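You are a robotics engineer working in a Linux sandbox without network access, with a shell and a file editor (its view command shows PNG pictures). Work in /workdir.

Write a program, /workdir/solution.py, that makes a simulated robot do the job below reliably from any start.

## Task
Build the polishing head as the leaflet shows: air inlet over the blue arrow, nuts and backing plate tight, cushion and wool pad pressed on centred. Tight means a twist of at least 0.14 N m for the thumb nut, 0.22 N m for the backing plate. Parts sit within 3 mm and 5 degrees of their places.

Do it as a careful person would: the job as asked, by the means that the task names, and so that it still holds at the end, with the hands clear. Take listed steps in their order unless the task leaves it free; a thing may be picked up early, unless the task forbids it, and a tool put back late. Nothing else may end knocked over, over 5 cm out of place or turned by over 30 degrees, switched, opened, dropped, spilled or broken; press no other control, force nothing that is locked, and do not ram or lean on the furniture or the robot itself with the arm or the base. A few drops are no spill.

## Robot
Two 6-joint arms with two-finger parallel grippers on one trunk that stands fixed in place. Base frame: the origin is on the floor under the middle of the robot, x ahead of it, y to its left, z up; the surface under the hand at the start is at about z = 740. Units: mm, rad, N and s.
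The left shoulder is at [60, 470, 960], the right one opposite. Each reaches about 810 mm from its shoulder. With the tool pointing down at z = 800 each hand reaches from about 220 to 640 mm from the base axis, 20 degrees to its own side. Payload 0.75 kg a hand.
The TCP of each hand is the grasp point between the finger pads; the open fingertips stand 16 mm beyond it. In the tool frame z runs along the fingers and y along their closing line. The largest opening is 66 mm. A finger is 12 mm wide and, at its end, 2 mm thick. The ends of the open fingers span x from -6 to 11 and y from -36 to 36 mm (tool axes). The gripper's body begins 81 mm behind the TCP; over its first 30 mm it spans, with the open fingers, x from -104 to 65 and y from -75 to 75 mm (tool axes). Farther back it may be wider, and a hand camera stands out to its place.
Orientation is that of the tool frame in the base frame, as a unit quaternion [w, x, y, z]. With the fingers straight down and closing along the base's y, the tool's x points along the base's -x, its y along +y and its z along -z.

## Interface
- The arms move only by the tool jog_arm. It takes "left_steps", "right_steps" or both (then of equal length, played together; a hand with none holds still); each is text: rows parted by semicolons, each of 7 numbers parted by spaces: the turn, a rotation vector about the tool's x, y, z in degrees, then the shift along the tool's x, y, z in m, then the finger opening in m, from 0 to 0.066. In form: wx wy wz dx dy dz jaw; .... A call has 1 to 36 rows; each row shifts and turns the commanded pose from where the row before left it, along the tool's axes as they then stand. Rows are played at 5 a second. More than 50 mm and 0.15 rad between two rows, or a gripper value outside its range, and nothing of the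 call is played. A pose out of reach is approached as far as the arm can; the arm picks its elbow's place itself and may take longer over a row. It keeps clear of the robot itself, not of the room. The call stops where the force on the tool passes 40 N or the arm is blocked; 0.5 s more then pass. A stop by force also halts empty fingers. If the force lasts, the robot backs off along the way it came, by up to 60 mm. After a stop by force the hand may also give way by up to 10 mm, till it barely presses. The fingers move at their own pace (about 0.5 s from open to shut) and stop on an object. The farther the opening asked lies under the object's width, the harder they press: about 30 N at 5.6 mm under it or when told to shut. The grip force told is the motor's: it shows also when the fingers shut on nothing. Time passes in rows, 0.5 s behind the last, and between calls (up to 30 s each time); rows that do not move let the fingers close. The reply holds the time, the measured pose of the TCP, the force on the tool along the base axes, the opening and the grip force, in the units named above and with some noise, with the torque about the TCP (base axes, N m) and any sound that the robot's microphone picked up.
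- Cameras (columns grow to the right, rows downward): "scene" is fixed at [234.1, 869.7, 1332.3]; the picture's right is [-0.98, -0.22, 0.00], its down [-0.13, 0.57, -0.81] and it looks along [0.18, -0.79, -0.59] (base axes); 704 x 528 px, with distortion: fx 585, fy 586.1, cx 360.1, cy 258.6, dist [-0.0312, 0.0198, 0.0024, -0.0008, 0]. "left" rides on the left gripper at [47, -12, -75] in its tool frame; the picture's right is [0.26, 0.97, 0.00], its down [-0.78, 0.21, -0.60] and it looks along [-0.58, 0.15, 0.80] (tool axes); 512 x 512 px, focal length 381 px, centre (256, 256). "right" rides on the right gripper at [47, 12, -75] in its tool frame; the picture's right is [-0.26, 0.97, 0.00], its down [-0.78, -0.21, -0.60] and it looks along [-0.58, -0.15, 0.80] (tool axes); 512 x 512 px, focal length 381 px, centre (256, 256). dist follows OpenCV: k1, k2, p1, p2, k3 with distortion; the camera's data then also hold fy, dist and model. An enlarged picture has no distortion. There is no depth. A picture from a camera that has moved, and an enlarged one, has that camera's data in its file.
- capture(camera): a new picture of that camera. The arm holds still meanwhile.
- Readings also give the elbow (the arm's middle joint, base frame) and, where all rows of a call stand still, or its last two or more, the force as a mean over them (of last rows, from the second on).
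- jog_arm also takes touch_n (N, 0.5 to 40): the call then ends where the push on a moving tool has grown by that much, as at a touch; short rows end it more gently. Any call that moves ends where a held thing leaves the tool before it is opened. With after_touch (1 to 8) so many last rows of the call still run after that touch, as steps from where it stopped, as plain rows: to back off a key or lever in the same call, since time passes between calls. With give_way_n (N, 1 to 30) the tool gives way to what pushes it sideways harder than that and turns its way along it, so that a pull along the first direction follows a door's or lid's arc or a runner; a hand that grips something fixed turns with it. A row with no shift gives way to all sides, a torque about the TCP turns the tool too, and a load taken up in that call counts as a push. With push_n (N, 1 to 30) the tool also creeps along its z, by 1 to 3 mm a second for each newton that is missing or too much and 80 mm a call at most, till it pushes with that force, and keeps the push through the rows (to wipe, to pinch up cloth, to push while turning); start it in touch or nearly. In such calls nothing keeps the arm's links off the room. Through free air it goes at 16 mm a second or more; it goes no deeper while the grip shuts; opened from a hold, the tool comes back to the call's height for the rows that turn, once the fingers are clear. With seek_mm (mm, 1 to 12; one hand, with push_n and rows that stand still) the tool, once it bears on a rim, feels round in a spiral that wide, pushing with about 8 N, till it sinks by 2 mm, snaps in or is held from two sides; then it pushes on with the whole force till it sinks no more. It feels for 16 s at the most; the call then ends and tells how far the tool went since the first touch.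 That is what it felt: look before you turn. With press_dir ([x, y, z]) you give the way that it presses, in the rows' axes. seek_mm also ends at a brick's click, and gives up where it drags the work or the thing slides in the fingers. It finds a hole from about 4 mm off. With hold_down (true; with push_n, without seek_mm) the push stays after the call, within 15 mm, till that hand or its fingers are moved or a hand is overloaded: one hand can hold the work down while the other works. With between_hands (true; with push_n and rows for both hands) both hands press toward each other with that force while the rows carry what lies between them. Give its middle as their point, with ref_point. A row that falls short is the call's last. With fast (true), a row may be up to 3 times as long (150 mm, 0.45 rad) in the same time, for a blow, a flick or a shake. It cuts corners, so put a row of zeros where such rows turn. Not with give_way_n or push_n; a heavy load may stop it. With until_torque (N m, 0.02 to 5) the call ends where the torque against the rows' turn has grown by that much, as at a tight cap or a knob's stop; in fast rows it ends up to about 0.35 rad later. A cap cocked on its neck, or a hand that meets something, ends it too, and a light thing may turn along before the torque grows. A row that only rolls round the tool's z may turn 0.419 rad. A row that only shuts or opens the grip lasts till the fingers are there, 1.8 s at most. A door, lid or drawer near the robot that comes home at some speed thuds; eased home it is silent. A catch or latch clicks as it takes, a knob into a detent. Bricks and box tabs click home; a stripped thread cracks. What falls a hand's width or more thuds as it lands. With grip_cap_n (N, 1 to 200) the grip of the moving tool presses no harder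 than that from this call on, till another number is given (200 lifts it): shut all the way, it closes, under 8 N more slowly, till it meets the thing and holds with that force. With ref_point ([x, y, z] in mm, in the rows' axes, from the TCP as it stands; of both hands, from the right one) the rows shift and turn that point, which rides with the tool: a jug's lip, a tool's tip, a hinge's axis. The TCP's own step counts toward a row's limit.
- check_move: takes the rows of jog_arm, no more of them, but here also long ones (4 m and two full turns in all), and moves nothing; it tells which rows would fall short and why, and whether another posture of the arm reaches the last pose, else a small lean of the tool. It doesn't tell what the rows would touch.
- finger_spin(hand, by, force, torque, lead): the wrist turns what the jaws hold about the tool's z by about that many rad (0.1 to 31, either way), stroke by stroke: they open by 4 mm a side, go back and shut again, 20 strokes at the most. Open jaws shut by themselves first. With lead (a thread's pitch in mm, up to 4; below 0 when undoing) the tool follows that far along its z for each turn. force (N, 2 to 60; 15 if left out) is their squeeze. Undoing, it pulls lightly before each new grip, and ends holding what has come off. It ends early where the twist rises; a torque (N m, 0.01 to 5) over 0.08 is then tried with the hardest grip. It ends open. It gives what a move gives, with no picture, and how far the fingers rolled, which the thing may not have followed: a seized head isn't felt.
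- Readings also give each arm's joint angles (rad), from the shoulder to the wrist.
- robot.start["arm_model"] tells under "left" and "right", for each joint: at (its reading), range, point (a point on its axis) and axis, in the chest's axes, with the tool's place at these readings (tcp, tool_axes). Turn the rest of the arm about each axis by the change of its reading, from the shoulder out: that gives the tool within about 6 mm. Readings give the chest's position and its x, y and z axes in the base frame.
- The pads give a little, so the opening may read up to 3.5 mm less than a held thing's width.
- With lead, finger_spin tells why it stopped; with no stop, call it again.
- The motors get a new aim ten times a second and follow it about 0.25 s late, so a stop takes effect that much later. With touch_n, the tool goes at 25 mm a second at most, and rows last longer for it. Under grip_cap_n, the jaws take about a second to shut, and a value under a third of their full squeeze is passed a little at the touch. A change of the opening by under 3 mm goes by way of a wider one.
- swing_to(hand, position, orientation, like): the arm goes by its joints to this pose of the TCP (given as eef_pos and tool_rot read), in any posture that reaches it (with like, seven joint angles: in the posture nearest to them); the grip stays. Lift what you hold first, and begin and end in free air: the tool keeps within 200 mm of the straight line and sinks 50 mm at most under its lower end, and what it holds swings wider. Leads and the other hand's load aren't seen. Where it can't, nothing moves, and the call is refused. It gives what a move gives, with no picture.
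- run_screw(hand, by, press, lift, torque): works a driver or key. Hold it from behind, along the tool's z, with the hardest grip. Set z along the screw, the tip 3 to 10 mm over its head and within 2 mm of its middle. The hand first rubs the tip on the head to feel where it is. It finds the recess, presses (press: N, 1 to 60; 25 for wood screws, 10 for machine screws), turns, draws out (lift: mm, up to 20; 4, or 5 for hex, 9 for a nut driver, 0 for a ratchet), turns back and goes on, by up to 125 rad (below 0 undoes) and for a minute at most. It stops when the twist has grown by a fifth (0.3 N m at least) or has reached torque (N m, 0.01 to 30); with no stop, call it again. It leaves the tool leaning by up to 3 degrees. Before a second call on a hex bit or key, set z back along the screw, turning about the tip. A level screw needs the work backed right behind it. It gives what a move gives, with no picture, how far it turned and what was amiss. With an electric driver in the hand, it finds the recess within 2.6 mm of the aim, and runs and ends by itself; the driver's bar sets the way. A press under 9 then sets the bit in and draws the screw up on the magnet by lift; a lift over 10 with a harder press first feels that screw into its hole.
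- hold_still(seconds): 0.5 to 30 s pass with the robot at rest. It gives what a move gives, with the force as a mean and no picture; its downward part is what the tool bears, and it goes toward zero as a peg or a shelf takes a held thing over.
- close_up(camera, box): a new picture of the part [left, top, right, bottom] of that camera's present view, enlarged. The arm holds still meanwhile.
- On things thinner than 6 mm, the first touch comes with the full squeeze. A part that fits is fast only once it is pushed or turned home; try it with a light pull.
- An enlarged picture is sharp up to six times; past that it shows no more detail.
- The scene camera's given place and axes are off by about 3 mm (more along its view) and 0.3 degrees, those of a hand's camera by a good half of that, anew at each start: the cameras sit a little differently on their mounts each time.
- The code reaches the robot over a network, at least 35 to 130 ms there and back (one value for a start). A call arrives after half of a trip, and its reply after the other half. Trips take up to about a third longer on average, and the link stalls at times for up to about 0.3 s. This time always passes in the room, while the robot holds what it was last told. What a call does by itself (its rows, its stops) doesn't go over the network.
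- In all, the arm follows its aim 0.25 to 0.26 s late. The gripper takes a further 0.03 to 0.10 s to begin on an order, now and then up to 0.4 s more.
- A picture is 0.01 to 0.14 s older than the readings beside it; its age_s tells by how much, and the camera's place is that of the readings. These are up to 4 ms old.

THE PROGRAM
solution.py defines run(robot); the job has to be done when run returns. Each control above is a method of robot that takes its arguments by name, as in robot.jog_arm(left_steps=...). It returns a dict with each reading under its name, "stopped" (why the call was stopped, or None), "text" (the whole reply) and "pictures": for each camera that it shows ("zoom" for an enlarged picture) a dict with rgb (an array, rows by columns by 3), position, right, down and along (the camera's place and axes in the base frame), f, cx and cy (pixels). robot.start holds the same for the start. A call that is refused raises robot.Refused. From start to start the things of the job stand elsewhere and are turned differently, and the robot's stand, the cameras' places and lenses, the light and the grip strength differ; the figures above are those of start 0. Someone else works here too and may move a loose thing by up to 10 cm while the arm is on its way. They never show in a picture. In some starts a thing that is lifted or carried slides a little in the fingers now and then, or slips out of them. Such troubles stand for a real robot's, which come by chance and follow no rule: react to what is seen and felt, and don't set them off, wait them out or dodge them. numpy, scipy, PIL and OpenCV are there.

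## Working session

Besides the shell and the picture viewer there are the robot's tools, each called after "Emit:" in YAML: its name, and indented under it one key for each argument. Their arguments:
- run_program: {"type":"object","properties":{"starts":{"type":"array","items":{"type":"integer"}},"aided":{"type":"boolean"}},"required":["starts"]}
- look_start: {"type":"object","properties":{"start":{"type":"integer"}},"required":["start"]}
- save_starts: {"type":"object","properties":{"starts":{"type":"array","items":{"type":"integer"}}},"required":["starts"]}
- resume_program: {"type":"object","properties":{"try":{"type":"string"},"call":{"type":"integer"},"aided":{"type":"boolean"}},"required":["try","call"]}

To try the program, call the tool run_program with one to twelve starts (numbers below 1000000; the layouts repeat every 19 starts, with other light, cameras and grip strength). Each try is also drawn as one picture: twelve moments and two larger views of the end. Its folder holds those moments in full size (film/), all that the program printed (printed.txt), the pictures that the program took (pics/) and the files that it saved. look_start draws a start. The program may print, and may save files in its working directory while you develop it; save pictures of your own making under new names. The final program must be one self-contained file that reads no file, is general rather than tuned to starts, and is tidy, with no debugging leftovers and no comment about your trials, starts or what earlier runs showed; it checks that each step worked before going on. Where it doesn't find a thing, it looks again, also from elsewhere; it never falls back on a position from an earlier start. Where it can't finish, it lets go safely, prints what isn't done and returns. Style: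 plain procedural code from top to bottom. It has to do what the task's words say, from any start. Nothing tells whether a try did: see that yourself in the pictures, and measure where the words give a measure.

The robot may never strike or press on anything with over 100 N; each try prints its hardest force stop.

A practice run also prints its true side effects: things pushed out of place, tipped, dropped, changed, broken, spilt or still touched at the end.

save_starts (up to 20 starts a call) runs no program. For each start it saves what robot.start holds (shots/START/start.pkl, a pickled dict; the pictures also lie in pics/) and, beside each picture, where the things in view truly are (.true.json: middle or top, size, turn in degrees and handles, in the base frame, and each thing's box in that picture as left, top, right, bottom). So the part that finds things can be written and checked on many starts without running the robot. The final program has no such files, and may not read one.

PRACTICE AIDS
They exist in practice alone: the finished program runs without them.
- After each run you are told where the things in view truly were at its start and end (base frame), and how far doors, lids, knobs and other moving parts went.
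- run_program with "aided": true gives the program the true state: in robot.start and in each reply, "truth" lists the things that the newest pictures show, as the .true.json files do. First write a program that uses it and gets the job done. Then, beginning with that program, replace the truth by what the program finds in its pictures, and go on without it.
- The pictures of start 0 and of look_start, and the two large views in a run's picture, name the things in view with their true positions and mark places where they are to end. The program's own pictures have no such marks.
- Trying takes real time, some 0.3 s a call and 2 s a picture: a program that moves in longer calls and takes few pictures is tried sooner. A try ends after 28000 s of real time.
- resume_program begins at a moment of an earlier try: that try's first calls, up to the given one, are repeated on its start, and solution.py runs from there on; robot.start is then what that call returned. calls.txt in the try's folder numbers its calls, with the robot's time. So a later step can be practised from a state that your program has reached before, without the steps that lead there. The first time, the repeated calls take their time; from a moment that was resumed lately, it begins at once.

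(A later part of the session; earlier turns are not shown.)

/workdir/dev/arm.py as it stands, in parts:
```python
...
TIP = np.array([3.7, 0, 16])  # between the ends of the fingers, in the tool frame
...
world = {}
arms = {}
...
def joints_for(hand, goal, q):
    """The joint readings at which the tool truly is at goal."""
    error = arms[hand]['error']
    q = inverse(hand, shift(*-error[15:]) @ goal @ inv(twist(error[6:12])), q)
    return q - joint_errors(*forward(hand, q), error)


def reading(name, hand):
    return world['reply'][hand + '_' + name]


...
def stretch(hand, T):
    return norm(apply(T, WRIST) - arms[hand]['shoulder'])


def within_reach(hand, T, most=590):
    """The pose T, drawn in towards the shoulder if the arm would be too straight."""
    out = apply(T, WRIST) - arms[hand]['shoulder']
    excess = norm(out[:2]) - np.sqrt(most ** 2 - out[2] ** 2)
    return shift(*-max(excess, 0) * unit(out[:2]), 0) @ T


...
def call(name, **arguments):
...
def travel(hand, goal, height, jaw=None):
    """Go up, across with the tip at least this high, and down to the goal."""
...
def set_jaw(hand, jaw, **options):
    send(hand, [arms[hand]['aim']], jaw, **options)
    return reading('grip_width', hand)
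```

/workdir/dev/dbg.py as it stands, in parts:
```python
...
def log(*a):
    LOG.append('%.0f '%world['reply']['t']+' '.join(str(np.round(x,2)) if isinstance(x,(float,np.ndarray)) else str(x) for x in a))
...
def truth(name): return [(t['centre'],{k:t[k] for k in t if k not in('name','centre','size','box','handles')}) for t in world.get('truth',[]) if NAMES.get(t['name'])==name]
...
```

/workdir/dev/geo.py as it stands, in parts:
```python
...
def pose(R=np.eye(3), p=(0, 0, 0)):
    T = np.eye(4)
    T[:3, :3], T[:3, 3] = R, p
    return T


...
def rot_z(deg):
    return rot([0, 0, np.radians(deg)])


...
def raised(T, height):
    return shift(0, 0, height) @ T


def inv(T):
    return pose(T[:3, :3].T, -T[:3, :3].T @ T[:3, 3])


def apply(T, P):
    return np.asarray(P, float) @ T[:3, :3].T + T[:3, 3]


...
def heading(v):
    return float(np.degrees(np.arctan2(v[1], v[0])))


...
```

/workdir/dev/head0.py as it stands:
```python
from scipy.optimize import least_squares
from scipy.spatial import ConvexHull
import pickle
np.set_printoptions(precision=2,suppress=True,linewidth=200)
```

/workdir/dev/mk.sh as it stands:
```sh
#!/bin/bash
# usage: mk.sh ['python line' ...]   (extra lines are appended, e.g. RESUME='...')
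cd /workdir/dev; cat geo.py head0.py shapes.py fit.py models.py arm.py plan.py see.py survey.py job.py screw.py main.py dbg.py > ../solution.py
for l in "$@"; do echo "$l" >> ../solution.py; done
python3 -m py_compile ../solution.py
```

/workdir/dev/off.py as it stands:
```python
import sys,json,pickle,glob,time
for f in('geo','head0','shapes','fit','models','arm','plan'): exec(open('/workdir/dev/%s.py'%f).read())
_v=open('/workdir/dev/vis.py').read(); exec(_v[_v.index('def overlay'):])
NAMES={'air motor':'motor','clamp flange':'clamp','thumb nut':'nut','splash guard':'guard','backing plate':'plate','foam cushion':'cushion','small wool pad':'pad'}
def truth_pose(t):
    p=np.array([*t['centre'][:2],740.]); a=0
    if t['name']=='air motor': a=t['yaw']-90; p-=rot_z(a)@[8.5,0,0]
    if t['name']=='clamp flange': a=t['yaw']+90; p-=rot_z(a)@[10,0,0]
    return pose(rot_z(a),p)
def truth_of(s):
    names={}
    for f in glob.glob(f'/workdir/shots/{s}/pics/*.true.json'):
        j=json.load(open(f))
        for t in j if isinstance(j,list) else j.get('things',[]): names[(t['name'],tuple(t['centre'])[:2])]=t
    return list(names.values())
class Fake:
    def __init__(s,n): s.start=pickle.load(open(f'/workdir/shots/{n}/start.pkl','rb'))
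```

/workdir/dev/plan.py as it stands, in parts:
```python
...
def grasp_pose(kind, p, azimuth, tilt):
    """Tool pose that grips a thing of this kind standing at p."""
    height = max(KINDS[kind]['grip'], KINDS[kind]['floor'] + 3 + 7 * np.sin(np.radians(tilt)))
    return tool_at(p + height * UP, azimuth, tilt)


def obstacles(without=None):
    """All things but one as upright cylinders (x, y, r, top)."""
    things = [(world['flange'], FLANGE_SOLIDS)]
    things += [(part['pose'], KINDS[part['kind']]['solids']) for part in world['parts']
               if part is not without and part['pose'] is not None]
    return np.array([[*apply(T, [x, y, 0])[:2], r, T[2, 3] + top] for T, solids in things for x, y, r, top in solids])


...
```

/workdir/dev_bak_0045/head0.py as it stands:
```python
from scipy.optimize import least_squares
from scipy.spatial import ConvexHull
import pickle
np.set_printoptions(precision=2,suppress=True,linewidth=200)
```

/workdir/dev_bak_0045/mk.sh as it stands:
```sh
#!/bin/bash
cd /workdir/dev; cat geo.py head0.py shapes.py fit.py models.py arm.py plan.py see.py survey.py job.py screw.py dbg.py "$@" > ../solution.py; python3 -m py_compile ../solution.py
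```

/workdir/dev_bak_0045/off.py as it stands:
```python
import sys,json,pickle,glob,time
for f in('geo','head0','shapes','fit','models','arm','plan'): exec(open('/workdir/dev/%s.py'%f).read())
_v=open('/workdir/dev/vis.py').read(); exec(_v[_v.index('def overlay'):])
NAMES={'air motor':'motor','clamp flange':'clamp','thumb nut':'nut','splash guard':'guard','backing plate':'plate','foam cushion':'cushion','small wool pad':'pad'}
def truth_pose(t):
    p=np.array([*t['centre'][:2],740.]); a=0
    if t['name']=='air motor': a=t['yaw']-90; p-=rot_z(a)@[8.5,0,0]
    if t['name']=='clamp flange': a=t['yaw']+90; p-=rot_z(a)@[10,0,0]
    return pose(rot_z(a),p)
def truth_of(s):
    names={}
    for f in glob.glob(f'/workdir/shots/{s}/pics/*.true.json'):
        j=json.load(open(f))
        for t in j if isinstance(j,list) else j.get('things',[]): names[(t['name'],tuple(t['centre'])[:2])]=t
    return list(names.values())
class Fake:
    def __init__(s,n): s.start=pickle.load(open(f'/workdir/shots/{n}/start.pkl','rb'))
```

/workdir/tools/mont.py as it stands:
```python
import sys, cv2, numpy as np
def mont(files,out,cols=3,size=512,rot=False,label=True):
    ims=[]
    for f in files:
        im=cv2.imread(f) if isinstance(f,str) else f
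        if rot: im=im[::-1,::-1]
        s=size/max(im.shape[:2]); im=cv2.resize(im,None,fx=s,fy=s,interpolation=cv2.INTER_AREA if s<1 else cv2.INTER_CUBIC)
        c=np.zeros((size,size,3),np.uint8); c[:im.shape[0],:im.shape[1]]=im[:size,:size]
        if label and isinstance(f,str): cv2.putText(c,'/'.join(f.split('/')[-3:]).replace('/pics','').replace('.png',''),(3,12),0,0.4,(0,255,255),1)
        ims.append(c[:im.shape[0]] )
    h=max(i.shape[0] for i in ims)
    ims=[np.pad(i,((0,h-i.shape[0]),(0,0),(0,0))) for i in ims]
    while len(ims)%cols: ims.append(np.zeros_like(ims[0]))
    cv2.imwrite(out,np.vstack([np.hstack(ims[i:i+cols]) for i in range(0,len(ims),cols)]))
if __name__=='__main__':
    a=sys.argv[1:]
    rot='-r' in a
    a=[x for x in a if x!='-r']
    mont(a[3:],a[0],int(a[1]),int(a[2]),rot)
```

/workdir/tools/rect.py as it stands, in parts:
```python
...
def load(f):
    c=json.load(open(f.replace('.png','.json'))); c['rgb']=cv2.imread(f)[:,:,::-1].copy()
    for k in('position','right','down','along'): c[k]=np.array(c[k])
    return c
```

View /tmp/m1.png

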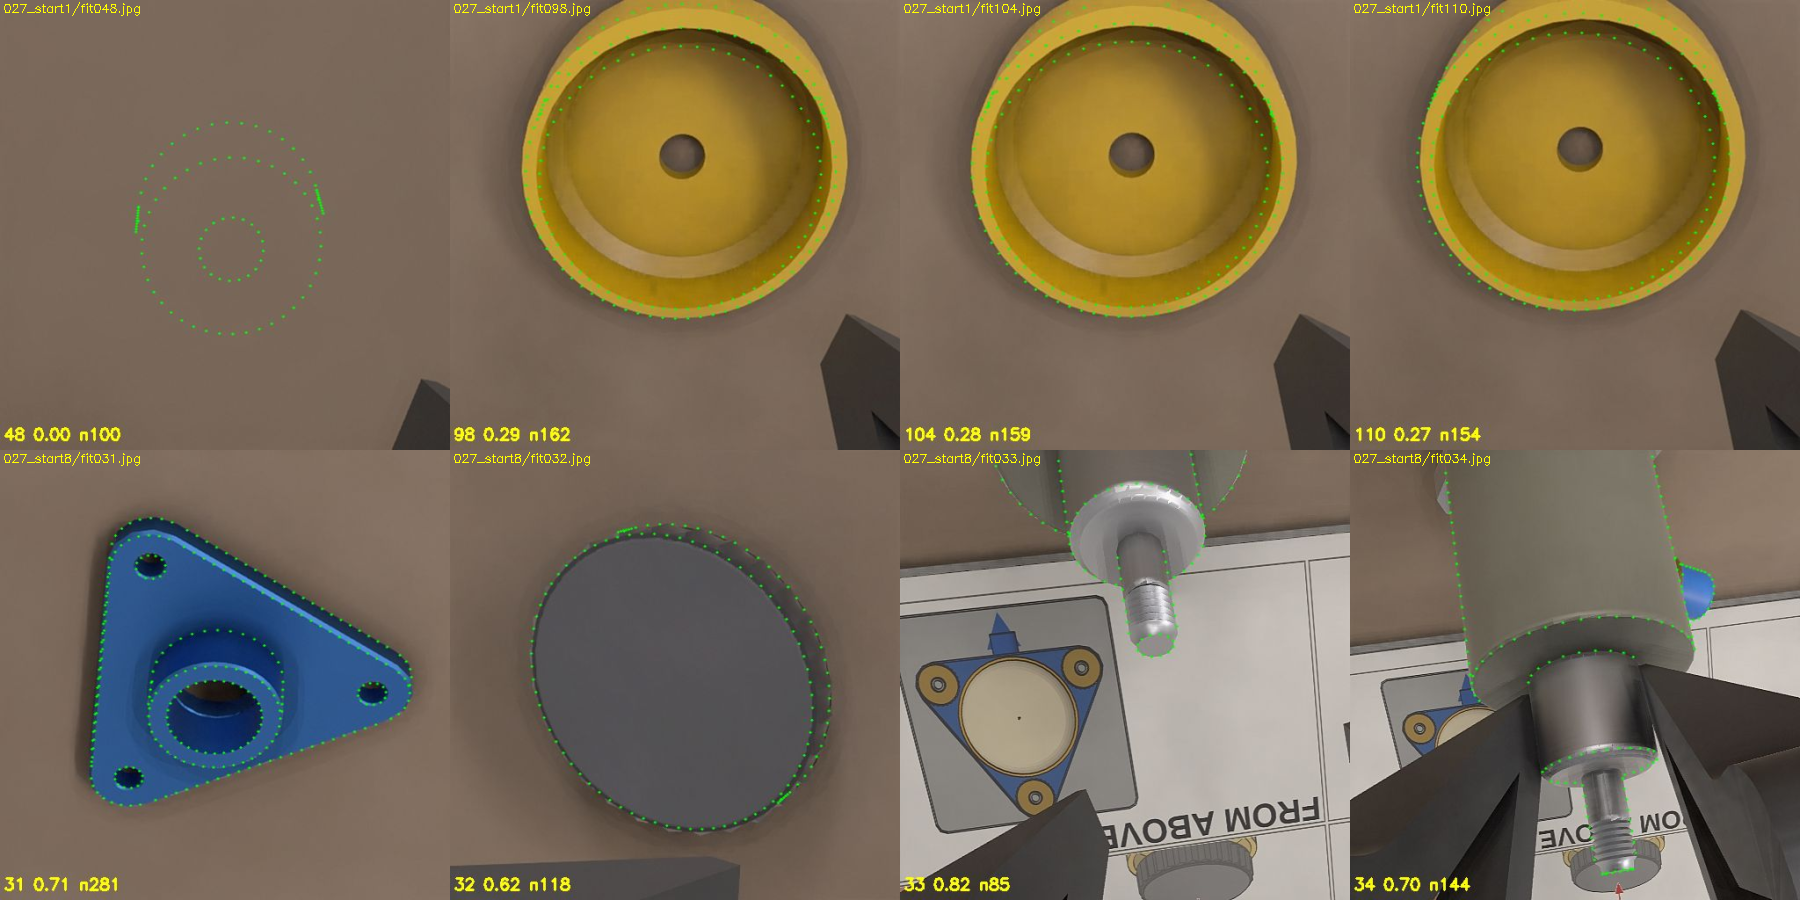

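```bash
cd /workdir/runs; python3 - <<'E'
import cv2
a=cv2.imread('027_start8/film/05_209s.png'); b=cv2.imread('027_start8/film/06_288s.png'); print(a.shape)
import numpy as np
f=lambda a:cv2.resize((255*(a[60:330,130:490]/255.)**.7).astype(np.uint8),None,fx=2.5,fy=2.5,interpolation=cv2.INTER_CUBIC)
cv2.imwrite('/tmp/m1.png',np.hstack([f(a),f(b)]))
E
cd ../dev; python3 - <<'E'
exec(open('off.py').read())
a,w,l,_,_=pickle.load(open('/workdir/runs/027_start8/ck_20.pkl','rb')); arms.update(a); world.update(w)
p=world['parts'][0]['pose']; h='right'
G=grasp_pose('motor',p[:3,3],10,42); held=inv(G)@p
arms[h]['goal']=raised(G,25); arms[h]['want']=joints_for(h,arms[h]['goal'],arms[h]['want'])
def follow(hand,poses,jaw=None):
    q=arms[h]['want']
    for T in poses:
        q=joints_for(hand, within_reach(hand, T, 597),q); print(apply(T,TIP),stretch(h,T).__round__(),np.degrees(q))
S=pose(rot_z(heading(p[:3,0])+60),[320,180,741])
travel(h,raised(S@inv(held),25),obstacles()[:,3].max()+25+69)
print(arms[h]['error'])
import pprint; s=Fake(8).start; print(np.degrees(s['arm_model']['right']['range']))
E
```

```text
(400, 640, 3)
[588.91 -57.36 851.44] 552 [ 45.98  49.57  59.29 -41.02  42.9   55.9 ]
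[588.91 -57.36 871.46] 555 [ 45.98  48.06  58.18 -39.36  45.05  53.66]
[588.91 -57.36 891.49] 558 [ 45.98  46.76  56.69 -37.79  47.38  51.48]
[588.91 -57.36 911.51] 562 [ 45.98  45.68  54.81 -36.32  49.9   49.34]
[588.91 -57.36 931.53] 566 [ 45.98  44.84  52.48 -34.95  52.63  47.24]
[564.47 -35.78 931.53] 557 [ 48.21  42.48  56.84 -33.8   49.34  44.81]
[540.02 -14.2  931.53] 551 [ 50.43  40.74  60.01 -32.21  46.57  41.73]
[515.57   7.38 931.53] 546 [ 52.62  39.54  62.18 -30.16  44.27  38.06]
[491.13  28.95 931.53] 543 [ 54.79  38.83  63.47 -27.65  42.43  33.82]
[466.68  50.53 931.53] 542 [ 56.92  38.58  63.92 -24.69  41.06  29.06]
[442.23  72.11 931.53] 542 [ 59.01  38.78  63.55 -21.34  40.19  23.86]
[417.79  93.69 931.53] 545 [ 61.06  39.44  62.35 -17.69  39.88  18.35]
[393.34 115.27 931.53] 550 [ 63.06  40.58  60.27 -13.87  40.18  12.68]
[368.89 136.84 931.53] 556 [ 65.01  42.25  57.23 -10.04  41.15   7.04]
[344.45 158.42 931.53] 564 [66.92 44.52 53.03 -6.38 42.89  1.63]
[320.   180.   931.53] 574 [68.78 47.57 47.33 -3.02 45.56 -3.36]
[320.   180.   914.84] 571 [68.78 48.12 49.52 -2.9  42.83 -3.53]
[320.   180.   898.15] 568 [68.78 48.86 51.34 -2.77 40.27 -3.7 ]
[320.   180.   881.46] 565 [68.78 49.79 52.84 -2.62 37.85 -3.89]
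[320.   180.   864.77] 563 [68.78 50.87 54.04 -2.46 35.58 -4.08]
[320.   180.   848.08] 561 [68.78 52.11 54.96 -2.29 33.43 -4.28]
[320.   180.   842.51] 560 [68.78 52.55 55.21 -2.23 32.74 -4.35]
[320.   180.   836.95] 560 [68.78 53.01 55.43 -2.17 32.06 -4.42]
[320.   180.   831.38] 559 [68.78 53.48 55.62 -2.1  31.4  -4.5 ]
[-1.07 -1.16 -0.41  5.3  -2.02 -0.03  0.08  0.35  0.64  0.04 -0.12 -0.    0.62  0.46  0.08  0.   -0.96 -0.34]
[[-175.  175.]
 [-104.   70.]
 [   0.    0.]
 [   2.  178.]
 [-175.  175.]
 [-105.  126.]
 [-175.  175.]]
```

View /tmp/m1.png

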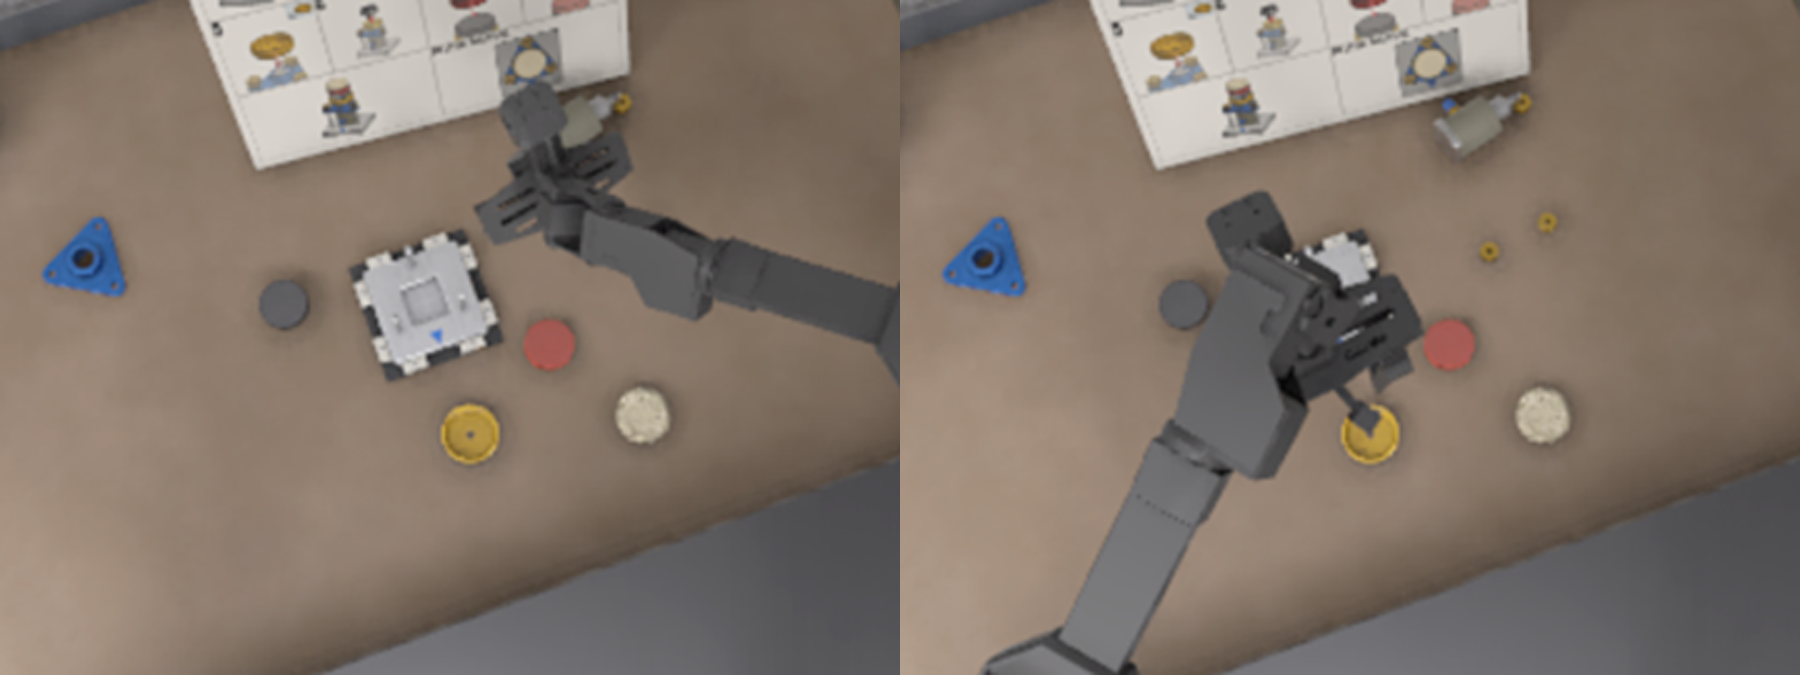

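```bash
cd /workdir/dev; cat > x1.py <<'E'
RESUME='/workdir/runs/027_start8/ck_20.pkl'
def back_off():
    print(world['reply']['text'])
    for k in range(2):
        r=call('hold_still',seconds=0.5); print(r['right_grip_width'],r['right_gripper_force'],[l for l in r['text'].split('\n') if 'heard' in l])
        call('capture',camera='right'); call('capture',camera='scene'); print(truth('motor'))
    set_jaw('right',0); print(reading('grip_width','right'))
    raise SystemExit
E
./mk.sh "$(cat x1.py)"
```

```text
(no output)
```

Emit:
resume_program:
  try: "027_start8"
  call: 134
  aided: true

```text
start 8: the program ran to its end; ended at 209 s after 25 calls; force stops 0; side effects: none; picture: runs/028_start8/film.png
truly, at the start (base frame, mm): air motor middle [590.0, -59.0, 788.0], turned 145.0 degrees; clamp flange middle [663.0, 388.0, 749.0], turned -121.0 degrees; splash guard middle [345.0, 72.0, 748.0], turned 84.0 degrees; thumb nut middle [484.0, -111.0, 747.0], turned -125.0 degrees; thumb nut middle [493.0, -180.0, 747.0], turned 84.0 degrees; thumb nut middle [628.0, -203.0, 747.0], turned -68.0 degrees; backing plate middle [534.0, 209.0, 755.0], turned 155.0 degrees; foam cushion middle [405.0, -37.0, 746.0], turned -15.0 degrees; small wool pad middle [303.0, -102.0, 749.0], turned 108.0 degrees; mounting flange middle [490.0, 70.0, 786.0], turned -90.0 degrees
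truly, at the end (base frame, mm): air motor middle [559.0, -36.0, 771.0], turned -15.0 degrees; clamp flange middle [663.0, 388.0, 749.0], turned -121.0 degrees; splash guard middle [345.0, 72.0, 748.0], turned 84.0 degrees; thumb nut middle [484.0, -111.0, 747.0], turned -125.0 degrees; thumb nut middle [628.0, -203.0, 747.0], turned -68.0 degrees; backing plate middle [534.0, 209.0, 755.0], turned 155.0 degrees; foam cushion middle [405.0, -37.0, 746.0], turned -15.0 degrees; small wool pad middle [303.0, -102.0, 749.0], turned 108.0 degrees; mounting flange middle [490.0, 70.0, 786.0], turned -90.0 degrees; leaflet middle [772.0, -23.0, 873.0], turned -94.0 degrees
t: 205.8
left_eef_pos: [274.5, 620.1, 1009.7]
left_tool_rot: [-0.004, -0.302, 0.953, 0.001]
left_force: [1.0, 0.3, 0.3]
left_torque: [-0.02, 0.02, 0.01]
left_grip_width: 66.0
left_gripper_force: 0.1
left_joint angles: [-0.609, -0.298, 0.0, 2.054, -0.003, 1.396, 0.005]
left_elbow: [33.7, 450.3, 1261.9]
right_eef_pos: [547.7, -35.1, 952.7]
right_tool_rot: [0.369, -0.167, 0.914, 0.016]
right_force: [-4.5, -7.2, -1.0]
right_torque: [0.17, 0.02, 0.11]
right_grip_width: 0.0
right_gripper_force: 25.9
right_joint angles: [0.852, 0.716, 0.0, 1.019, -0.572, 0.841, 0.754]
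right_elbow: [221.4, -286.9, 1146.7]
right joints allow a turn about the tool's z of: [2.269, -3.84]
chest position: [-0.1, 0.0, 959.9]
chest axes: [[1.0, 0.0, 0.0], [0.0, 1.0, 0.0001], [0.0, -0.0001, 1.0]]
stopped in row 9 (right hand): the held thing left the tool; the commanded pose is now the measured one
0.0 25.8 []
[([559.0, -36.0, 771.0], {'yaw': -15.0, 'tilt': 90, 'foot_top_z': [738.0, 804.0]})]
0.0 25.7 []
[([559.0, -36.0, 771.0], {'yaw': -15.0, 'tilt': 90, 'foot_top_z': [738.0, 804.0]})]
0.0
```

```bash
cd /workdir; cd runs; grep "STEP\|held\|rest \|seated\|SOUND\|POST\|LEG" 027_start0/log.txt | sed 's/np.int64//g;s/np.float64//g' | cut -c1-170 | grep -v "STEP"; grep STEP 027_start0/log.txt | cut -c1-60 | tr '\n' ';'
```

```text
207 LEG motor {'hand': 'left', 'tilt': (8), 'azimuth': (320), 'turn': (30), 'spot': None, 'cost': (3.2344353123627685)}
228 held motor 0.79 22.3 [-0.28 -0.89  0.09 -0.07 -0.04 -1.14]
234 held motor 0.8 22.3 [-0.01  0.   -0.11 -0.06 -0.17 -0.16]
253 rest motor -0.03
259 seated motor 0.85 [-0.18  0.59 -0.51  0.02 -0.27  0.  ] [([482.0, 169.0, 799.0], -90.0, 0)]
259 LEG clamp {'hand': 'left', 'tilt': (0), 'azimuth': (0), 'turn': (320), 'spot': None, 'cost': (3.0087413029361176)}
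280 held clamp 0.75 32.1 [-0.79  0.87 -0.37 -0.14  0.04 -0.16]
285 held clamp 0.71 32.1 [ 0.    0.07 -0.11 -0.62 -0.09 -0.63]
307 rest clamp 4.1
312 seated clamp 0.75 [ 0.43 -0.02 -0.01  0.24 -0.33  0.17] [([500.0, 170.0, 818.0], -90.0, 0)]
312 LEG nut {'hand': 'left', 'tilt': (12), 'azimuth': (310), 'turn': (20), 'spot': None, 'cost': (3.3254065964704904)}
332 held nut 0.92 18.7 [-0.48  1.58  0.21 -0.28 -0.01 -0.06]
337 held nut 0.91 18.7 [ 0.05  0.01 -0.07 -0.06  0.11  0.11]
352 rest nut -0.65
357 seated nut 0.85 [ 0.06 -0.47 -0.54 -0.02 -0.85  0.  ] [([530.0, 170.0, 828.0], 179.0, 0)]
357 LEG nut {'hand': 'left', 'tilt': (0), 'azimuth': (310), 'turn': (20), 'spot': None, 'cost': (3.0004226015271214)}
372 held nut 0.88 18.5 [-0.28  0.12  0.13 -0.17 -0.48  0.  ]
377 held nut 0.87 18.5 [ 0.09 -0.04 -0.22  0.22  0.07 -0.  ]
391 rest nut -0.46
396 seated nut 0.85 [-0.77  0.3  -0.13 -0.75 -0.29 -0.  ] [([470.0, 205.0, 828.0], -115.0, 0)]
396 LEG nut {'hand': 'left', 'tilt': (0), 'azimuth': (320), 'turn': (0), 'spot': None, 'cost': (3.001675311987399)}
411 held nut 0.85 18.1 [-1.06 -0.29  0.01 -0.03 -0.58  0.01]
416 held nut 0.89 18.1 [-0.03  0.03  0.01 -0.11 -0.11 -0.01]
432 rest nut -0.16
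437 seated nut 0.86 [ 0.42 -0.07  0.78 -0.18 -0.01 -0.  ] [([471.0, 135.0, 828.0], 175.0, 0)]
437 POST nut left 0 228 428
446 seated nut 0.87 [-0.32  0.02  1.06  0.12 -0.39 -0.  ] [([531.0, 170.0, 828.0], 179.0, 0)]
583 POST nut left 0 228 428
593 seated nut 0.92 [-0.06  0.71 -0.07  0.09 -0.23 -0.  ] [([470.0, 205.0, 828.0], -115.0, 0)]
738 POST nut left 0 224 420
747 seated nut 0.91 [-0.48  0.63 -0.09  0.15 -0.07 -0.  ] [([469.0, 136.0, 828.0], 175.0, 0)]
886 POST nut left 0 224 420
898 seated nut 0.91 [ 0.05 -0.18  0.29  0.05  0.2  -0.  ] [([469.0, 135.0, 823.0], 33.0, 0)]
948 POST nut left 0 232 432
958 seated nut 0.89 [-0.28 -0.23  0.45  0.12  0.39 -0.  ] [([470.0, 205.0, 823.0], 119.0, 0)]
987 POST nut left 0 220 420
999 seated nut 0.88 [-0.17  0.58  0.15 -0.1  -0.51 -0.  ] [([530.0, 170.0, 823.0], 50.0, 0)]
1044 POST nut left 0 224 420
1052 seated nut 0.9 [-0.48  0.23  0.61 -0.11 -0.34 -0.  ] [([469.0, 136.0, 822.0], 60.0, 0)]
1065 POST nut left 0 232 432
1072 seated nut 0.92 [ 0.28  0.3   0.33  0.32 -0.11 -0.  ] [([470.0, 205.0, 822.0], -47.0, 0)]
1088 POST nut left 4 236 412
1095 seated nut 0.88 [-0.11  0.74 -0.5  -0.07 -0.6   0.  ] [([530.0, 170.0, 822.0], 176.0, 0)]
1110 LEG guard {'hand': 'left', 'tilt': (0), 'azimuth': (330), 'turn': (0), 'spot': None, 'cost': (3.003063126117414)}
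1128 held guard 0.94 56.0 [-0.14 -0.41 -0.35  0.09 -0.18  0.01]
1133 held guard 0.94 56.0 [ 0.04 -0.02  0.01  0.01  0.18 -0.11]
1155 rest guard -0.59
1160 seated guard 0.91 [ 0.82  0.09 -0.35 -0.1  -0.19  0.  ] [([491.0, 170.0, 837.0], 68.0, 0)]
1160 LEG plate {'hand': 'right', 'tilt': (0), 'azimuth': (30), 'turn': (30), 'spot': array([320.  ,   0.  , 740.66]), 'cost': (6.001943480014834)}
1186 held plate 0.72 49.0 [ 1.55  0.18  0.11 -0.38 -0.48 -0.01]
1194 held plate 0.68 49.0 [ 0.31  0.31  6.04  1.41 -0.77  0.04]
1206 rest plate -2.13
1209 LEG plate {'hand': 'left', 'tilt': (0), 'azimuth': (300), 'turn': (30), 'spot': None, 'cost': (3.0014836837143264)}
1236 held plate 0.67 49.1 [-0.25  0.    0.44  1.6   0.84  0.01]
1241 held plate 0.7 49.1 [-0.   -0.09 -0.17 -0.19  0.64  0.02]
1262 rest plate -0.33
1267 seated plate 0.82 [ 0.37  0.06 -0.36 -0.69  0.15  0.  ] [([491.0, 170.0, 852.0], -15.0, 0)]
1267 POST plate left 0 228 424
1275 seated plate 0.7 [-0.19  0.22 -0.22 -0.45 -0.01 -0.  ] [([491.0, 170.0, 852.0], -15.0, 0)]
1360 POST plate left 0 228 424
1372 seated plate 0.71 [ 0.28  0.53  0.22 -0.15 -0.07 -0.  ] [([490.0, 170.0, 848.0], -107.0, 0)]
1462 LEG cushion {'hand': 'right', 'tilt': (20), 'azimuth': (30), 'turn': (30), 'spot': array([320.  ,   0.  , 740.66]), 'cost': (6.528096528282932)}
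1486 held cushion 0.95 50.1 [-1.54 -1.08  0.32  0.09 -0.52  0.07]
1493 held cushion 0.94 50.1 [-0.08 -0.05  0.12 -0.08 -0.01  0.04]
1506 rest cushion -1.38
1509 LEG cushion {'hand': 'left', 'tilt': (0), 'azimuth': (300), 'turn': (30), 'spot': None, 'cost': (3.0561211901444802)}
1536 held cushion 0.94 50.4 [-1.2   1.28 -0.42 -0.1  -0.56  0.01]
1542 held cushion 0.93 50.2 [ 0.06 -0.07 -0.08  0.01  0.33 -0.01]
1554 SOUND heard: snap
1558 rest cushion -0.55
1559 SOUND heard: pop
1564 seated cushion 0.87 [ 0.17  0.27 -0.38  0.07 -0.14 -0.  ] [([490.0, 171.0, 868.0], -97.0, 0)]
1564 LEG pad {'hand': 'left', 'tilt': (30), 'azimuth': (320), 'turn': (10), 'spot': None, 'cost': (5.378246219510947)}
1580 held pad 0.83 56.4 [-2.46  0.67  0.47 -0.91 -1.54  0.45]
1585 held pad 0.85 56.4 [-0.35 -0.04  0.67  0.09  0.52 -0.2 ]
1596 SOUND heard: snap
1604 rest pad 0.19
1610 seated pad 0.8 [ 1.62 -0.23  0.19 -0.84  0.01 -0.01] [([490.0, 172.0, 883.0], 177.0, 0)]
0 STEP 23 ready the left hand calls 0 cpu 0;20 STEP 22 ready the right hand calls 11 cpu 1;41 STEP 21 find the parts calls 22 cpu 1;207 STEP 20 put on the motor calls 146 cpu 16;259 STEP 19 put on the clamp calls 197 cpu 17;312 STEP 18 put on the nut calls 248 cpu 18;357 STEP 17 put on the nut calls 290 cpu 20;396 STEP 16 put on the nut calls 326 cpu 22;437 STEP 15 run a nut down calls 365 cpu 24;583 STEP 14 run a nut down calls 397 cpu 25;738 STEP 13 run a nut down calls 435 cpu 27;886 STEP 12 tighten a nut calls 467 cpu 29;948 STEP 11 tighten a nut calls 515 cpu 30;987 STEP 10 tighten a nut calls 547 cpu 31;1044 STEP 9 tighten a nut calls 589 cpu 32;1065 STEP 8 tighten a nut calls 606 cpu 33;1088 STEP 7 tighten a nut calls 626 cpu 33;1110 STEP 6 put on the guard calls 645 cpu 34;1160 STEP 5 put on the plate calls 693 cpu 36;1267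 STEP 4 run the plate down calls 776 cpu 40;1360 STEP 3 tighten the plate calls 801 cpu 41;1462 STEP 2 press on the cushion calls 879 cpu 43;1564 STEP 1 press on the pad calls 953 cpu 46;
```

```bash
cd /workdir; cat > tools/tw.py <<'E'
import sys,re
# compact view of the screwing in a log
for f in sys.argv[1:]:
    print('==',f); out=None
    def flush():
        if out: print(out[0],'| n',len(out[1]),'turns %.2f'%out[1][-1][0] if out[1] else '','| T',' '.join('%.2f'%t[2] for t in out[1][-12:]).replace('0.','.'),'| w',' '.join('%.1f'%t[1] for t in out[1][-4:]),'| maxmiss %.1f'%max([t[3] for t in out[1]]+[0]))
    for l in open(f):
        if ' POST ' in l: flush(); out=[l.strip(),[]]
        elif 'seated' in l and out and not out[1]:
            m=re.search(r'\[([^\]]*)\]',l); out[0]+=' z%.1f'%float(m.group(1).split()[2])
        elif '  turn ' in l:
            w=l.split(); m=[float(x) for x in re.search(r'\[([^\]]*)\]',l).group(1).split()]
            out[1].append((float(w[2]),float(w[5]),float(w[7]),max(abs(x) for x in m[:3])))
        elif 'TROUBLE' in l: flush(); out=None; print(l.strip()[:120])
    flush()
E
python3 tools/tw.py runs/027_start{0,1,5}/log.txt | cut -c1-200
```

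```text
== runs/027_start0/log.txt
437 POST nut left 0 228 428 z1.1 | n 10 turns 5.40 | T .02 -.00 -.00 .09 .04 .05 .04 .05 .07 .06 | w 18.2 18.6 18.0 18.8 | maxmiss 2.2
583 POST nut left 0 228 428 z-0.1 | n 10 turns 5.40 | T .03 -.04 .05 .06 .01 .02 -.00 .02 .03 .00 | w 18.1 18.9 17.9 18.8 | maxmiss 1.1
738 POST nut left 0 224 420 z-0.1 | n 10 turns 5.40 | T .04 .04 .03 .00 .02 .05 .04 .02 .04 .06 | w 18.7 18.3 18.8 18.4 | maxmiss 2.7
886 POST nut left 0 224 420 z0.3 | n 34 turns 6.34 | T .02 .06 .02 .03 .03 .03 .08 .06 .10 .15 .19 .30 | w 18.3 18.3 18.3 18.5 | maxmiss 2.4
948 POST nut left 0 232 432 z0.5 | n 20 turns 5.96 | T .13 .12 .21 .17 .15 .19 .15 .03 .23 .20 .24 .30 | w 18.1 18.1 18.2 18.2 | maxmiss 2.0
987 POST nut left 0 220 420 z0.1 | n 27 turns 6.15 | T .09 .06 .08 .09 .06 .02 .05 .05 .20 .22 .24 .31 | w 17.9 17.9 18.2 18.2 | maxmiss 3.4
1044 POST nut left 0 224 420 z0.6 | n 5 turns 6.48 | T .26 .18 .03 .26 .23 | w 19.0 18.5 18.3 18.9 | maxmiss 1.9
1065 POST nut left 0 232 432 z0.3 | n 8 turns 6.18 | T .10 .16 .18 .20 .24 .20 .27 .23 | w 18.3 18.3 18.4 18.8 | maxmiss 0.9
1088 POST nut left 4 236 412 z-0.5 | n 7 turns 6.34 | T .06 .07 .19 .18 .22 .19 .17 | w 18.2 18.2 18.6 18.9 | maxmiss 1.5
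1267 POST plate left 0 228 424 z-0.2 | n 6 turns 3.27 | T .01 .05 .05 -.00 .05 .02 | w 49.4 50.4 49.7 50.2 | maxmiss 2.3
1360 POST plate left 0 228 424 z0.2 | n 62 turns 4.47 | T .07 .02 .06 .04 .02 .05 .08 .08 .19 .32 .40 .55 | w 49.7 49.7 49.6 49.4 | maxmiss 2.3
== runs/027_start1/log.txt
359 TROUBLE the nut is not where it was
575 POST nut right 12 0 80 z0.5 | n 25 turns 5.40 | T -.04 -.02 -.01 -.04 -.01 -.02 .02 -.03 -.01 .01 -.02 .01 | w 18.2 18.2 18.7 18.8 | maxmiss 2.5
793 POST nut right 12 352 460 z-1.2 | n 18 turns 5.40 | T -.02 .03 -.01 .00 -.04 -.02 .00 .06 -.01 .05 .05 .04 | w 18.0 18.1 18.3 18.1 | maxmiss 2.8
987 POST nut right 0 300 500 z-0.0 | n 10 turns 5.40 | T -.00 .05 .04 .02 .05 .02 .02 .00 .03 .01 | w 18.6 18.2 19.0 18.5 | maxmiss 2.2
1147 POST nut right 0 296 496 z0.4 | n 36 turns 6.40 | T .06 .06 .08 .03 .01 .06 .08 .17 .10 .17 .20 .29 | w 18.6 18.2 18.2 18.3 | maxmiss 2.5
1208 POST nut right 8 352 460 z-0.5 | n 24 turns 6.07 | T .20 .16 .16 .04 .17 .20 .21 .25 .15 .10 .26 .33 | w 18.7 18.5 18.3 18.3 | maxmiss 2.2
1260 POST nut right 16 348 400 z0.5 | n 32 turns 6.29 | T .04 .03 .05 .10 .13 .08 .11 .15 .11 .18 .24 .30 | w 18.3 18.3 18.0 18.2 | maxmiss 1.6
1330 POST nut right 4 320 488 z0.5 | n 1 turns 6.43 | T .30 | w 18.4 | maxmiss 0.5
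1347 POST nut right 16 344 408 z-0.3 | n 6 turns 6.23 | T -.00 .11 .15 .16 .28 .26 | w 18.1 18.1 18.1 18.1 | maxmiss 1.1
1367 POST nut right 16 344 396 z1.1 | n 3 turns 6.37 | T .19 .25 .33 | w 18.1 18.1 18.3 | maxmiss 1.6
1401 TROUBLE the guard is not where it was
1429 TROUBLE the guard is not where it was
1458 TROUBLE the guard is not where it was
1486 TROUBLE the guard is not where it was
1514 TROUBLE the guard is not where it was
== runs/027_start5/log.txt
293 TROUBLE the nut is not where it was
470 POST nut left 42 260 300 z0.3 | n 49 turns 5.40 | T .04 .06 -.01 .10 .07 .10 .04 .05 .08 .02 .04 -.01 | w 18.2 17.9 18.4 18.2 | maxmiss 1.7
922 POST nut left 20 252 376 z0.3 | n 16 turns 5.40 | T -.03 .04 -.01 -.02 -.02 .02 -.06 -.09 -.03 -.01 -.05 -.06 | w 18.6 18.4 18.7 18.2 | maxmiss 2.8
1134 POST nut right 30 352 464 z0.6 | n 18 turns 5.40 | T -.05 -.06 -.02 -.12 -.06 -.15 -.06 -.04 -.08 -.08 -.12 -.03 | w 18.6 18.2 18.2 18.5 | maxmiss 1.9
1393 POST nut right 30 352 464 z0.5 | n 39 turns 6.48 | T -.06 -.10 -.08 -.14 -.04 -.07 .05 .03 .09 .12 .24 .26 | w 18.0 18.0 18.0 18.3 | maxmiss 1.8
1474 POST nut left 20 252 376 z0.3 | n 20 turns 5.96 | T .11 .08 .14 .19 .11 .18 .17 .24 .18 .16 .26 .26 | w 18.1 18.1 18.1 18.0 | maxmiss 2.2
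1526 POST nut left 42 344 372 z-0.0 | n 75 turns 7.48 | T -.03 .22 -.00 .27 -.01 .26 .04 .17 .07 .22 .01 .29 | w 18.6 18.7 18.7 19.0 | maxmiss 1.6
1784 POST nut right 30 352 464 z0.3 | n 3 turns 6.57 | T .05 .24 .21 | w 18.7 18.1 18.8 | maxmiss 0.9
1810 POST nut left 20 252 376 z0.0 | n 9 turns 6.21 | T .07 .08 .16 .08 .07 .13 .20 .25 .27 | w 18.2 18.2 18.2 18.5 | maxmiss 1.7
1843 POST nut left 36 344 368 z1.0 | n 19 turns 8.01 | T .04 .21 .13 .22 .06 .20 .11 .28 .06 .27 .12 .29 | w 18.9 18.3 18.6 18.7 | maxmiss 1.4
2003 POST plate right 42 0 96 z-1.5 | n 13 turns 3.30 | T -.01 -.08 -.09 -.09 -.17 -.07 -.15 -.16 -.18 -.11 -.15 -.12 | w 50.0 49.4 49.1 49.7 | maxmiss 1.6
2212 POST plate right 42 0 96 z-0.8 | n 44 turns 4.16 | T -.08 -.09 -.11 -.16 -.20 -.12 -.04 .11 .20 .35 .20 .54 | w 50.2 50.2 49.5 49.3 | maxmiss 3.2
2319 TROUBLE the right arm was stopped: stopped in row 1 (right hand): the force on the tool passed its limit at 44 N (t
2430 TROUBLE the cushion was not found
2541 TROUBLE the cushion was not found
2653 TROUBLE the cushion was not found
2764 TROUBLE the cushion was not found
```

```bash
cd /workdir/runs; awk '$1>=1545 && $1<=1611' 027_start0/log.txt | grep -v "reach\|fit" | cut -c1-120; grep -h "grasp\|width" 027_start{0,1}/log.txt | paste - - | cut -c1-130 | head -24
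```

```text
1546    low 11 [ 0.3  -0.71  5.21 -0.76 -0.69  0.25] [4.0, -2.3, 1.5]
1547    low 9.5 [ 0.45  0.18  3.96 -0.53 -0.75  0.  ] [5.0, -3.4, 0.6]
1548    low 8.0 [ 0.88  0.41  3.78 -0.42 -0.78  0.02] [5.1, -2.4, -0.2]
1548    low 7.5 [-0.48 -0.1  -1.64 -0.2  -0.01  0.13] [4.3, -2.4, -1.3]
1549    low 6.0 [ 0.1  -0.77 -0.36 -0.17  0.09  0.18] [3.1, -3.2, 0.4]
1550    low 4.5 [ 0.69 -0.67 -1.73 -0.12 -0.16  0.06] [-3.6, 3.2, -1.1]
1551    low 3.0 [-0.69  0.48 -3.28  0.23  0.22 -0.18] [0.9, -0.7, 1.7]
1552    low 1.5 [-0.49  1.24 -1.97  0.38  0.3  -0.01] [-0.4, -0.3, 0.8]
1552    low 1.0 [-0.54 -0.13 -0.79  0.2   0.1   0.  ] [-3.8, 1.7, 0.5]
1553    low -0.5 [-0.27  0.14 -1.08  0.14 -0.12 -0.  ] [-4.8, 3.3, 2.1]
1554 SOUND heard: snap
1554    low -2.0 [ 0.06  0.16 -1.67  0.25 -0.15  0.12] [-2.3, 0.4, 2.4]
1555    low -3.5 [-0.05  0.1  -3.04 -0.04  0.06  0.13] [-5.7, 2.5, 9.8]
1556    low -5.0 [-0.17  0.07 -4.47 -0.15  0.09  0.24] [1.1, -1.7, 13.9]
1557    low -6.5 [-0.28  0.22 -5.95 -0.01  0.17  0.24] [-2.2, 0.9, 14.5]
1558 rest cushion -0.55
1559 SOUND heard: pop
1564 seated cushion 0.87 [ 0.17  0.27 -0.38  0.07 -0.14 -0.  ] [([490.0, 171.0, 868.0], -97.0, 0)]
1564 STEP 1 press on the pad calls 953 cpu 46
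1564 LEG pad {'hand': 'left', 'tilt': np.int64(30), 'azimuth': np.int64(320), 'turn': np.int64(10), 'spot': None, 'cost'
1570 pick pad 0.65 [-2.07  2.12 -2.27  0.05 -0.02 -0.01]
1575 grasp [-0.57  0.14  0.93 -0.38 -0.53 -0.32]
1577 width 56.4 29.8 [-2.51  1.26  0.7  -0.14 -0.12 -0.18]
1580 held pad 0.83 56.4 [-2.46  0.67  0.47 -0.91 -1.54  0.45]
1585 held pad 0.85 56.4 [-0.35 -0.04  0.67  0.09  0.52 -0.2 ]
1589    low 11 [-0.8  -1.08  0.13 -0.69 -0.26 -0.08] [1.3, -0.3, 1.7]
1590    low 8 [ 0.65  0.7   0.48 -0.38 -0.11  0.01] [0.1, 0.3, 1.0]
1591    low 6.5 [ 0.46 -0.55  2.31 -0.31 -0.62  0.1 ] [-2.3, 1.5, 0.7]
1591    low 6.0 [ 0.46 -0.34  1.81 -0.29 -0.65 -0.04] [0.3, -0.1, 2.2]
1592    low 4.5 [ 0.46 -0.15  0.6  -0.12 -0.58 -0.11] [-1.3, 0.8, 0.7]
1593    low 3.0 [-0.89 -0.19  0.26 -0.21 -0.3   0.1 ] [-1.7, 1.1, 1.9]
1594    low 2.5 [-1.28  0.3  -0.53 -0.15 -0.08 -0.25] [-0.5, 0.7, 3.0]
1595    low 2.0 [-0.57  1.63 -0.73  0.02 -0.22  0.29] [-1.0, 1.1, 1.3]
1596    low 1.5 [-0.47  1.28 -0.94 -0.06 -0.34  0.03] [-1.0, 0.3, 2.2]
1596 SOUND heard: snap
1596    low 1.0 [-0.46  0.89 -1.04 -0.06 -0.34  0.03] [0.3, -1.6, 4.3]
1597    low 0.5 [-0.43  0.35 -1.02 -0.1  -0.45  0.04] [0.7, -0.2, 4.1]
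1598    low -1.0 [-0.56  0.38 -1.56 -0.19 -0.3   0.12] [-3.1, 1.1, 6.0]
1599    low -2.5 [-0.91  0.37 -2.9  -0.15 -0.06  0.26] [-1.2, 0.7, 8.6]
1600    low -4.0 [-1.61  0.39 -4.19 -0.12  0.28  0.12] [0.5, 0.6, 11.5]
1601    low -5.5 [-2.04  0.37 -5.73  0.04  0.36 -0.31] [0.0, 0.4, 14.2]
1602    low -7.0 [-2.22  0.68 -7.21  0.2   0.56  0.2 ] [0.3, 0.4, 15.1]
1603    low -8.5 [-2.69  0.87 -8.69  0.61  0.68  0.2 ] [0.3, -0.9, 19.0]
1604 rest pad 0.19
1610 seated pad 0.8 [ 1.62 -0.23  0.19 -0.84  0.01 -0.01] [([490.0, 172.0, 883.0], 177.0, 0)]
224 grasp [-0.27  0.85  0.1   0.04 -0.28  0.14]	225 width 22.3 29.9 [-0.06  1.31 -0.08  0.2  -0.22  0.04]
276 grasp [ 1.63 -0.56  0.91  0.03 -0.56  0.31]	277 width 32.1 29.8 [ 1.17 -0.65  0.8  -0.08 -0.44  0.31]
328 grasp [-0.03 -0.34  1.09 -0.33 -0.41 -0.01]	329 width 18.7 29.8 [-1.1  -1.06  1.15 -0.5  -0.2   0.07]
368 grasp [ 0.28 -0.48 -0.04 -0.12  0.13  0.08]	369 width 18.5 30.0 [ 0.52 -0.65  0.47 -0.22 -0.07  0.03]
407 grasp [ 0.58 -0.3   0.68 -0.36 -0.19 -0.05]	408 width 18.1 30.2 [-0.59  0.94  1.06 -0.18  0.23 -0.03]
1124 grasp [-0.05  0.81  0.85  0.13 -0.2  -0.21]	1125 width 56.0 29.8 [-0.04  0.62  0.65  0.14 -0.2  -0.43]
1181 grasp [-1.07 -0.31  0.72 -0.09  0.16  0.01]	1183 width 49.0 29.6 [ 0.93 -0.04  0.12 -0.19 -0.34  0.13]
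1232 grasp [ 0.46  1.04 -0.86 -0.09 -0.14  0.13]	1233 width 49.1 29.9 [ 0.09  0.74 -0.21 -0.22  0.08  0.13]
1482 grasp [-0.26  0.29 -0.83  0.1  -0.11 -0.05]	1483 width 50.1 29.6 [-1.3   0.28 -1.26 -0.04 -0.03 -0.06]
1532 grasp [-0.35 -0.78  0.97 -0.85 -0.35  0.18]	1534 width 50.4 29.7 [-1.65  0.48  1.19 -0.41 -0.08 -0.06]
1575 grasp [-0.57  0.14  0.93 -0.38 -0.53 -0.32]	1577 width 56.4 29.8 [-2.51  1.26  0.7  -0.14 -0.12 -0.18]
197 grasp [ 0.12 -0.77  1.31  0.44 -0.02  0.07]	198 width 22.6 32.8 [ 1.11  0.38  0.98  0.88 -0.4   0.14]
253 grasp [ 0.38  0.44 -0.61  0.16 -0.08  0.11]	255 width 32.6 32.9 [ 0.07  0.11 -0.51  0.06 -0.03  0.11]
302 grasp [-0.95 -1.38 -0.21  0.15 -0.11 -0.21]	304 width 32.7 33.2 [-1.61 -1.4   0.07  0.15  0.16 -0.45]
400 grasp [ 1.02 -0.51  1.95 -0.28 -0.44  0.01]	401 width 17.9 32.8 [ 1.01 -0.53  2.26 -0.42 -0.37  0.24]
446 grasp [-0.07  0.44  1.02  0.13 -0.13  0.08]	448 width 18.5 33.0 [-0.49  0.53  1.02  0.19  0.04  0.  ]
497 grasp [ 0.04 -0.55  0.95 -0.11 -0.14 -0.07]	498 width 18.6 32.6 [-0.38 -0.44  0.63 -0.1  -0.03  0.03]
547 grasp [ 0.09  0.92 -0.81  0.16 -0.    0.03]	548 width 18.6 33.0 [ 0.41  0.72 -0.1   0.17 -0.11  0.03]
```

```bash
cd /workdir/runs; python3 - <<'E'
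import sys; sys.path.insert(0,'../tools')
from mont import mont
import re
L=open('027_start0/log.txt').read().split('\n')
n=[int(l.split()[1]) for l in L if l.startswith('     fit')][-1]
mont(['027_start0/fit%03d.jpg'%k for k in range(n-13,n+1)]+['027_start0/snap_end.jpg'],'/tmp/m1.png',5,380)
E
```

```text
(no output)
```

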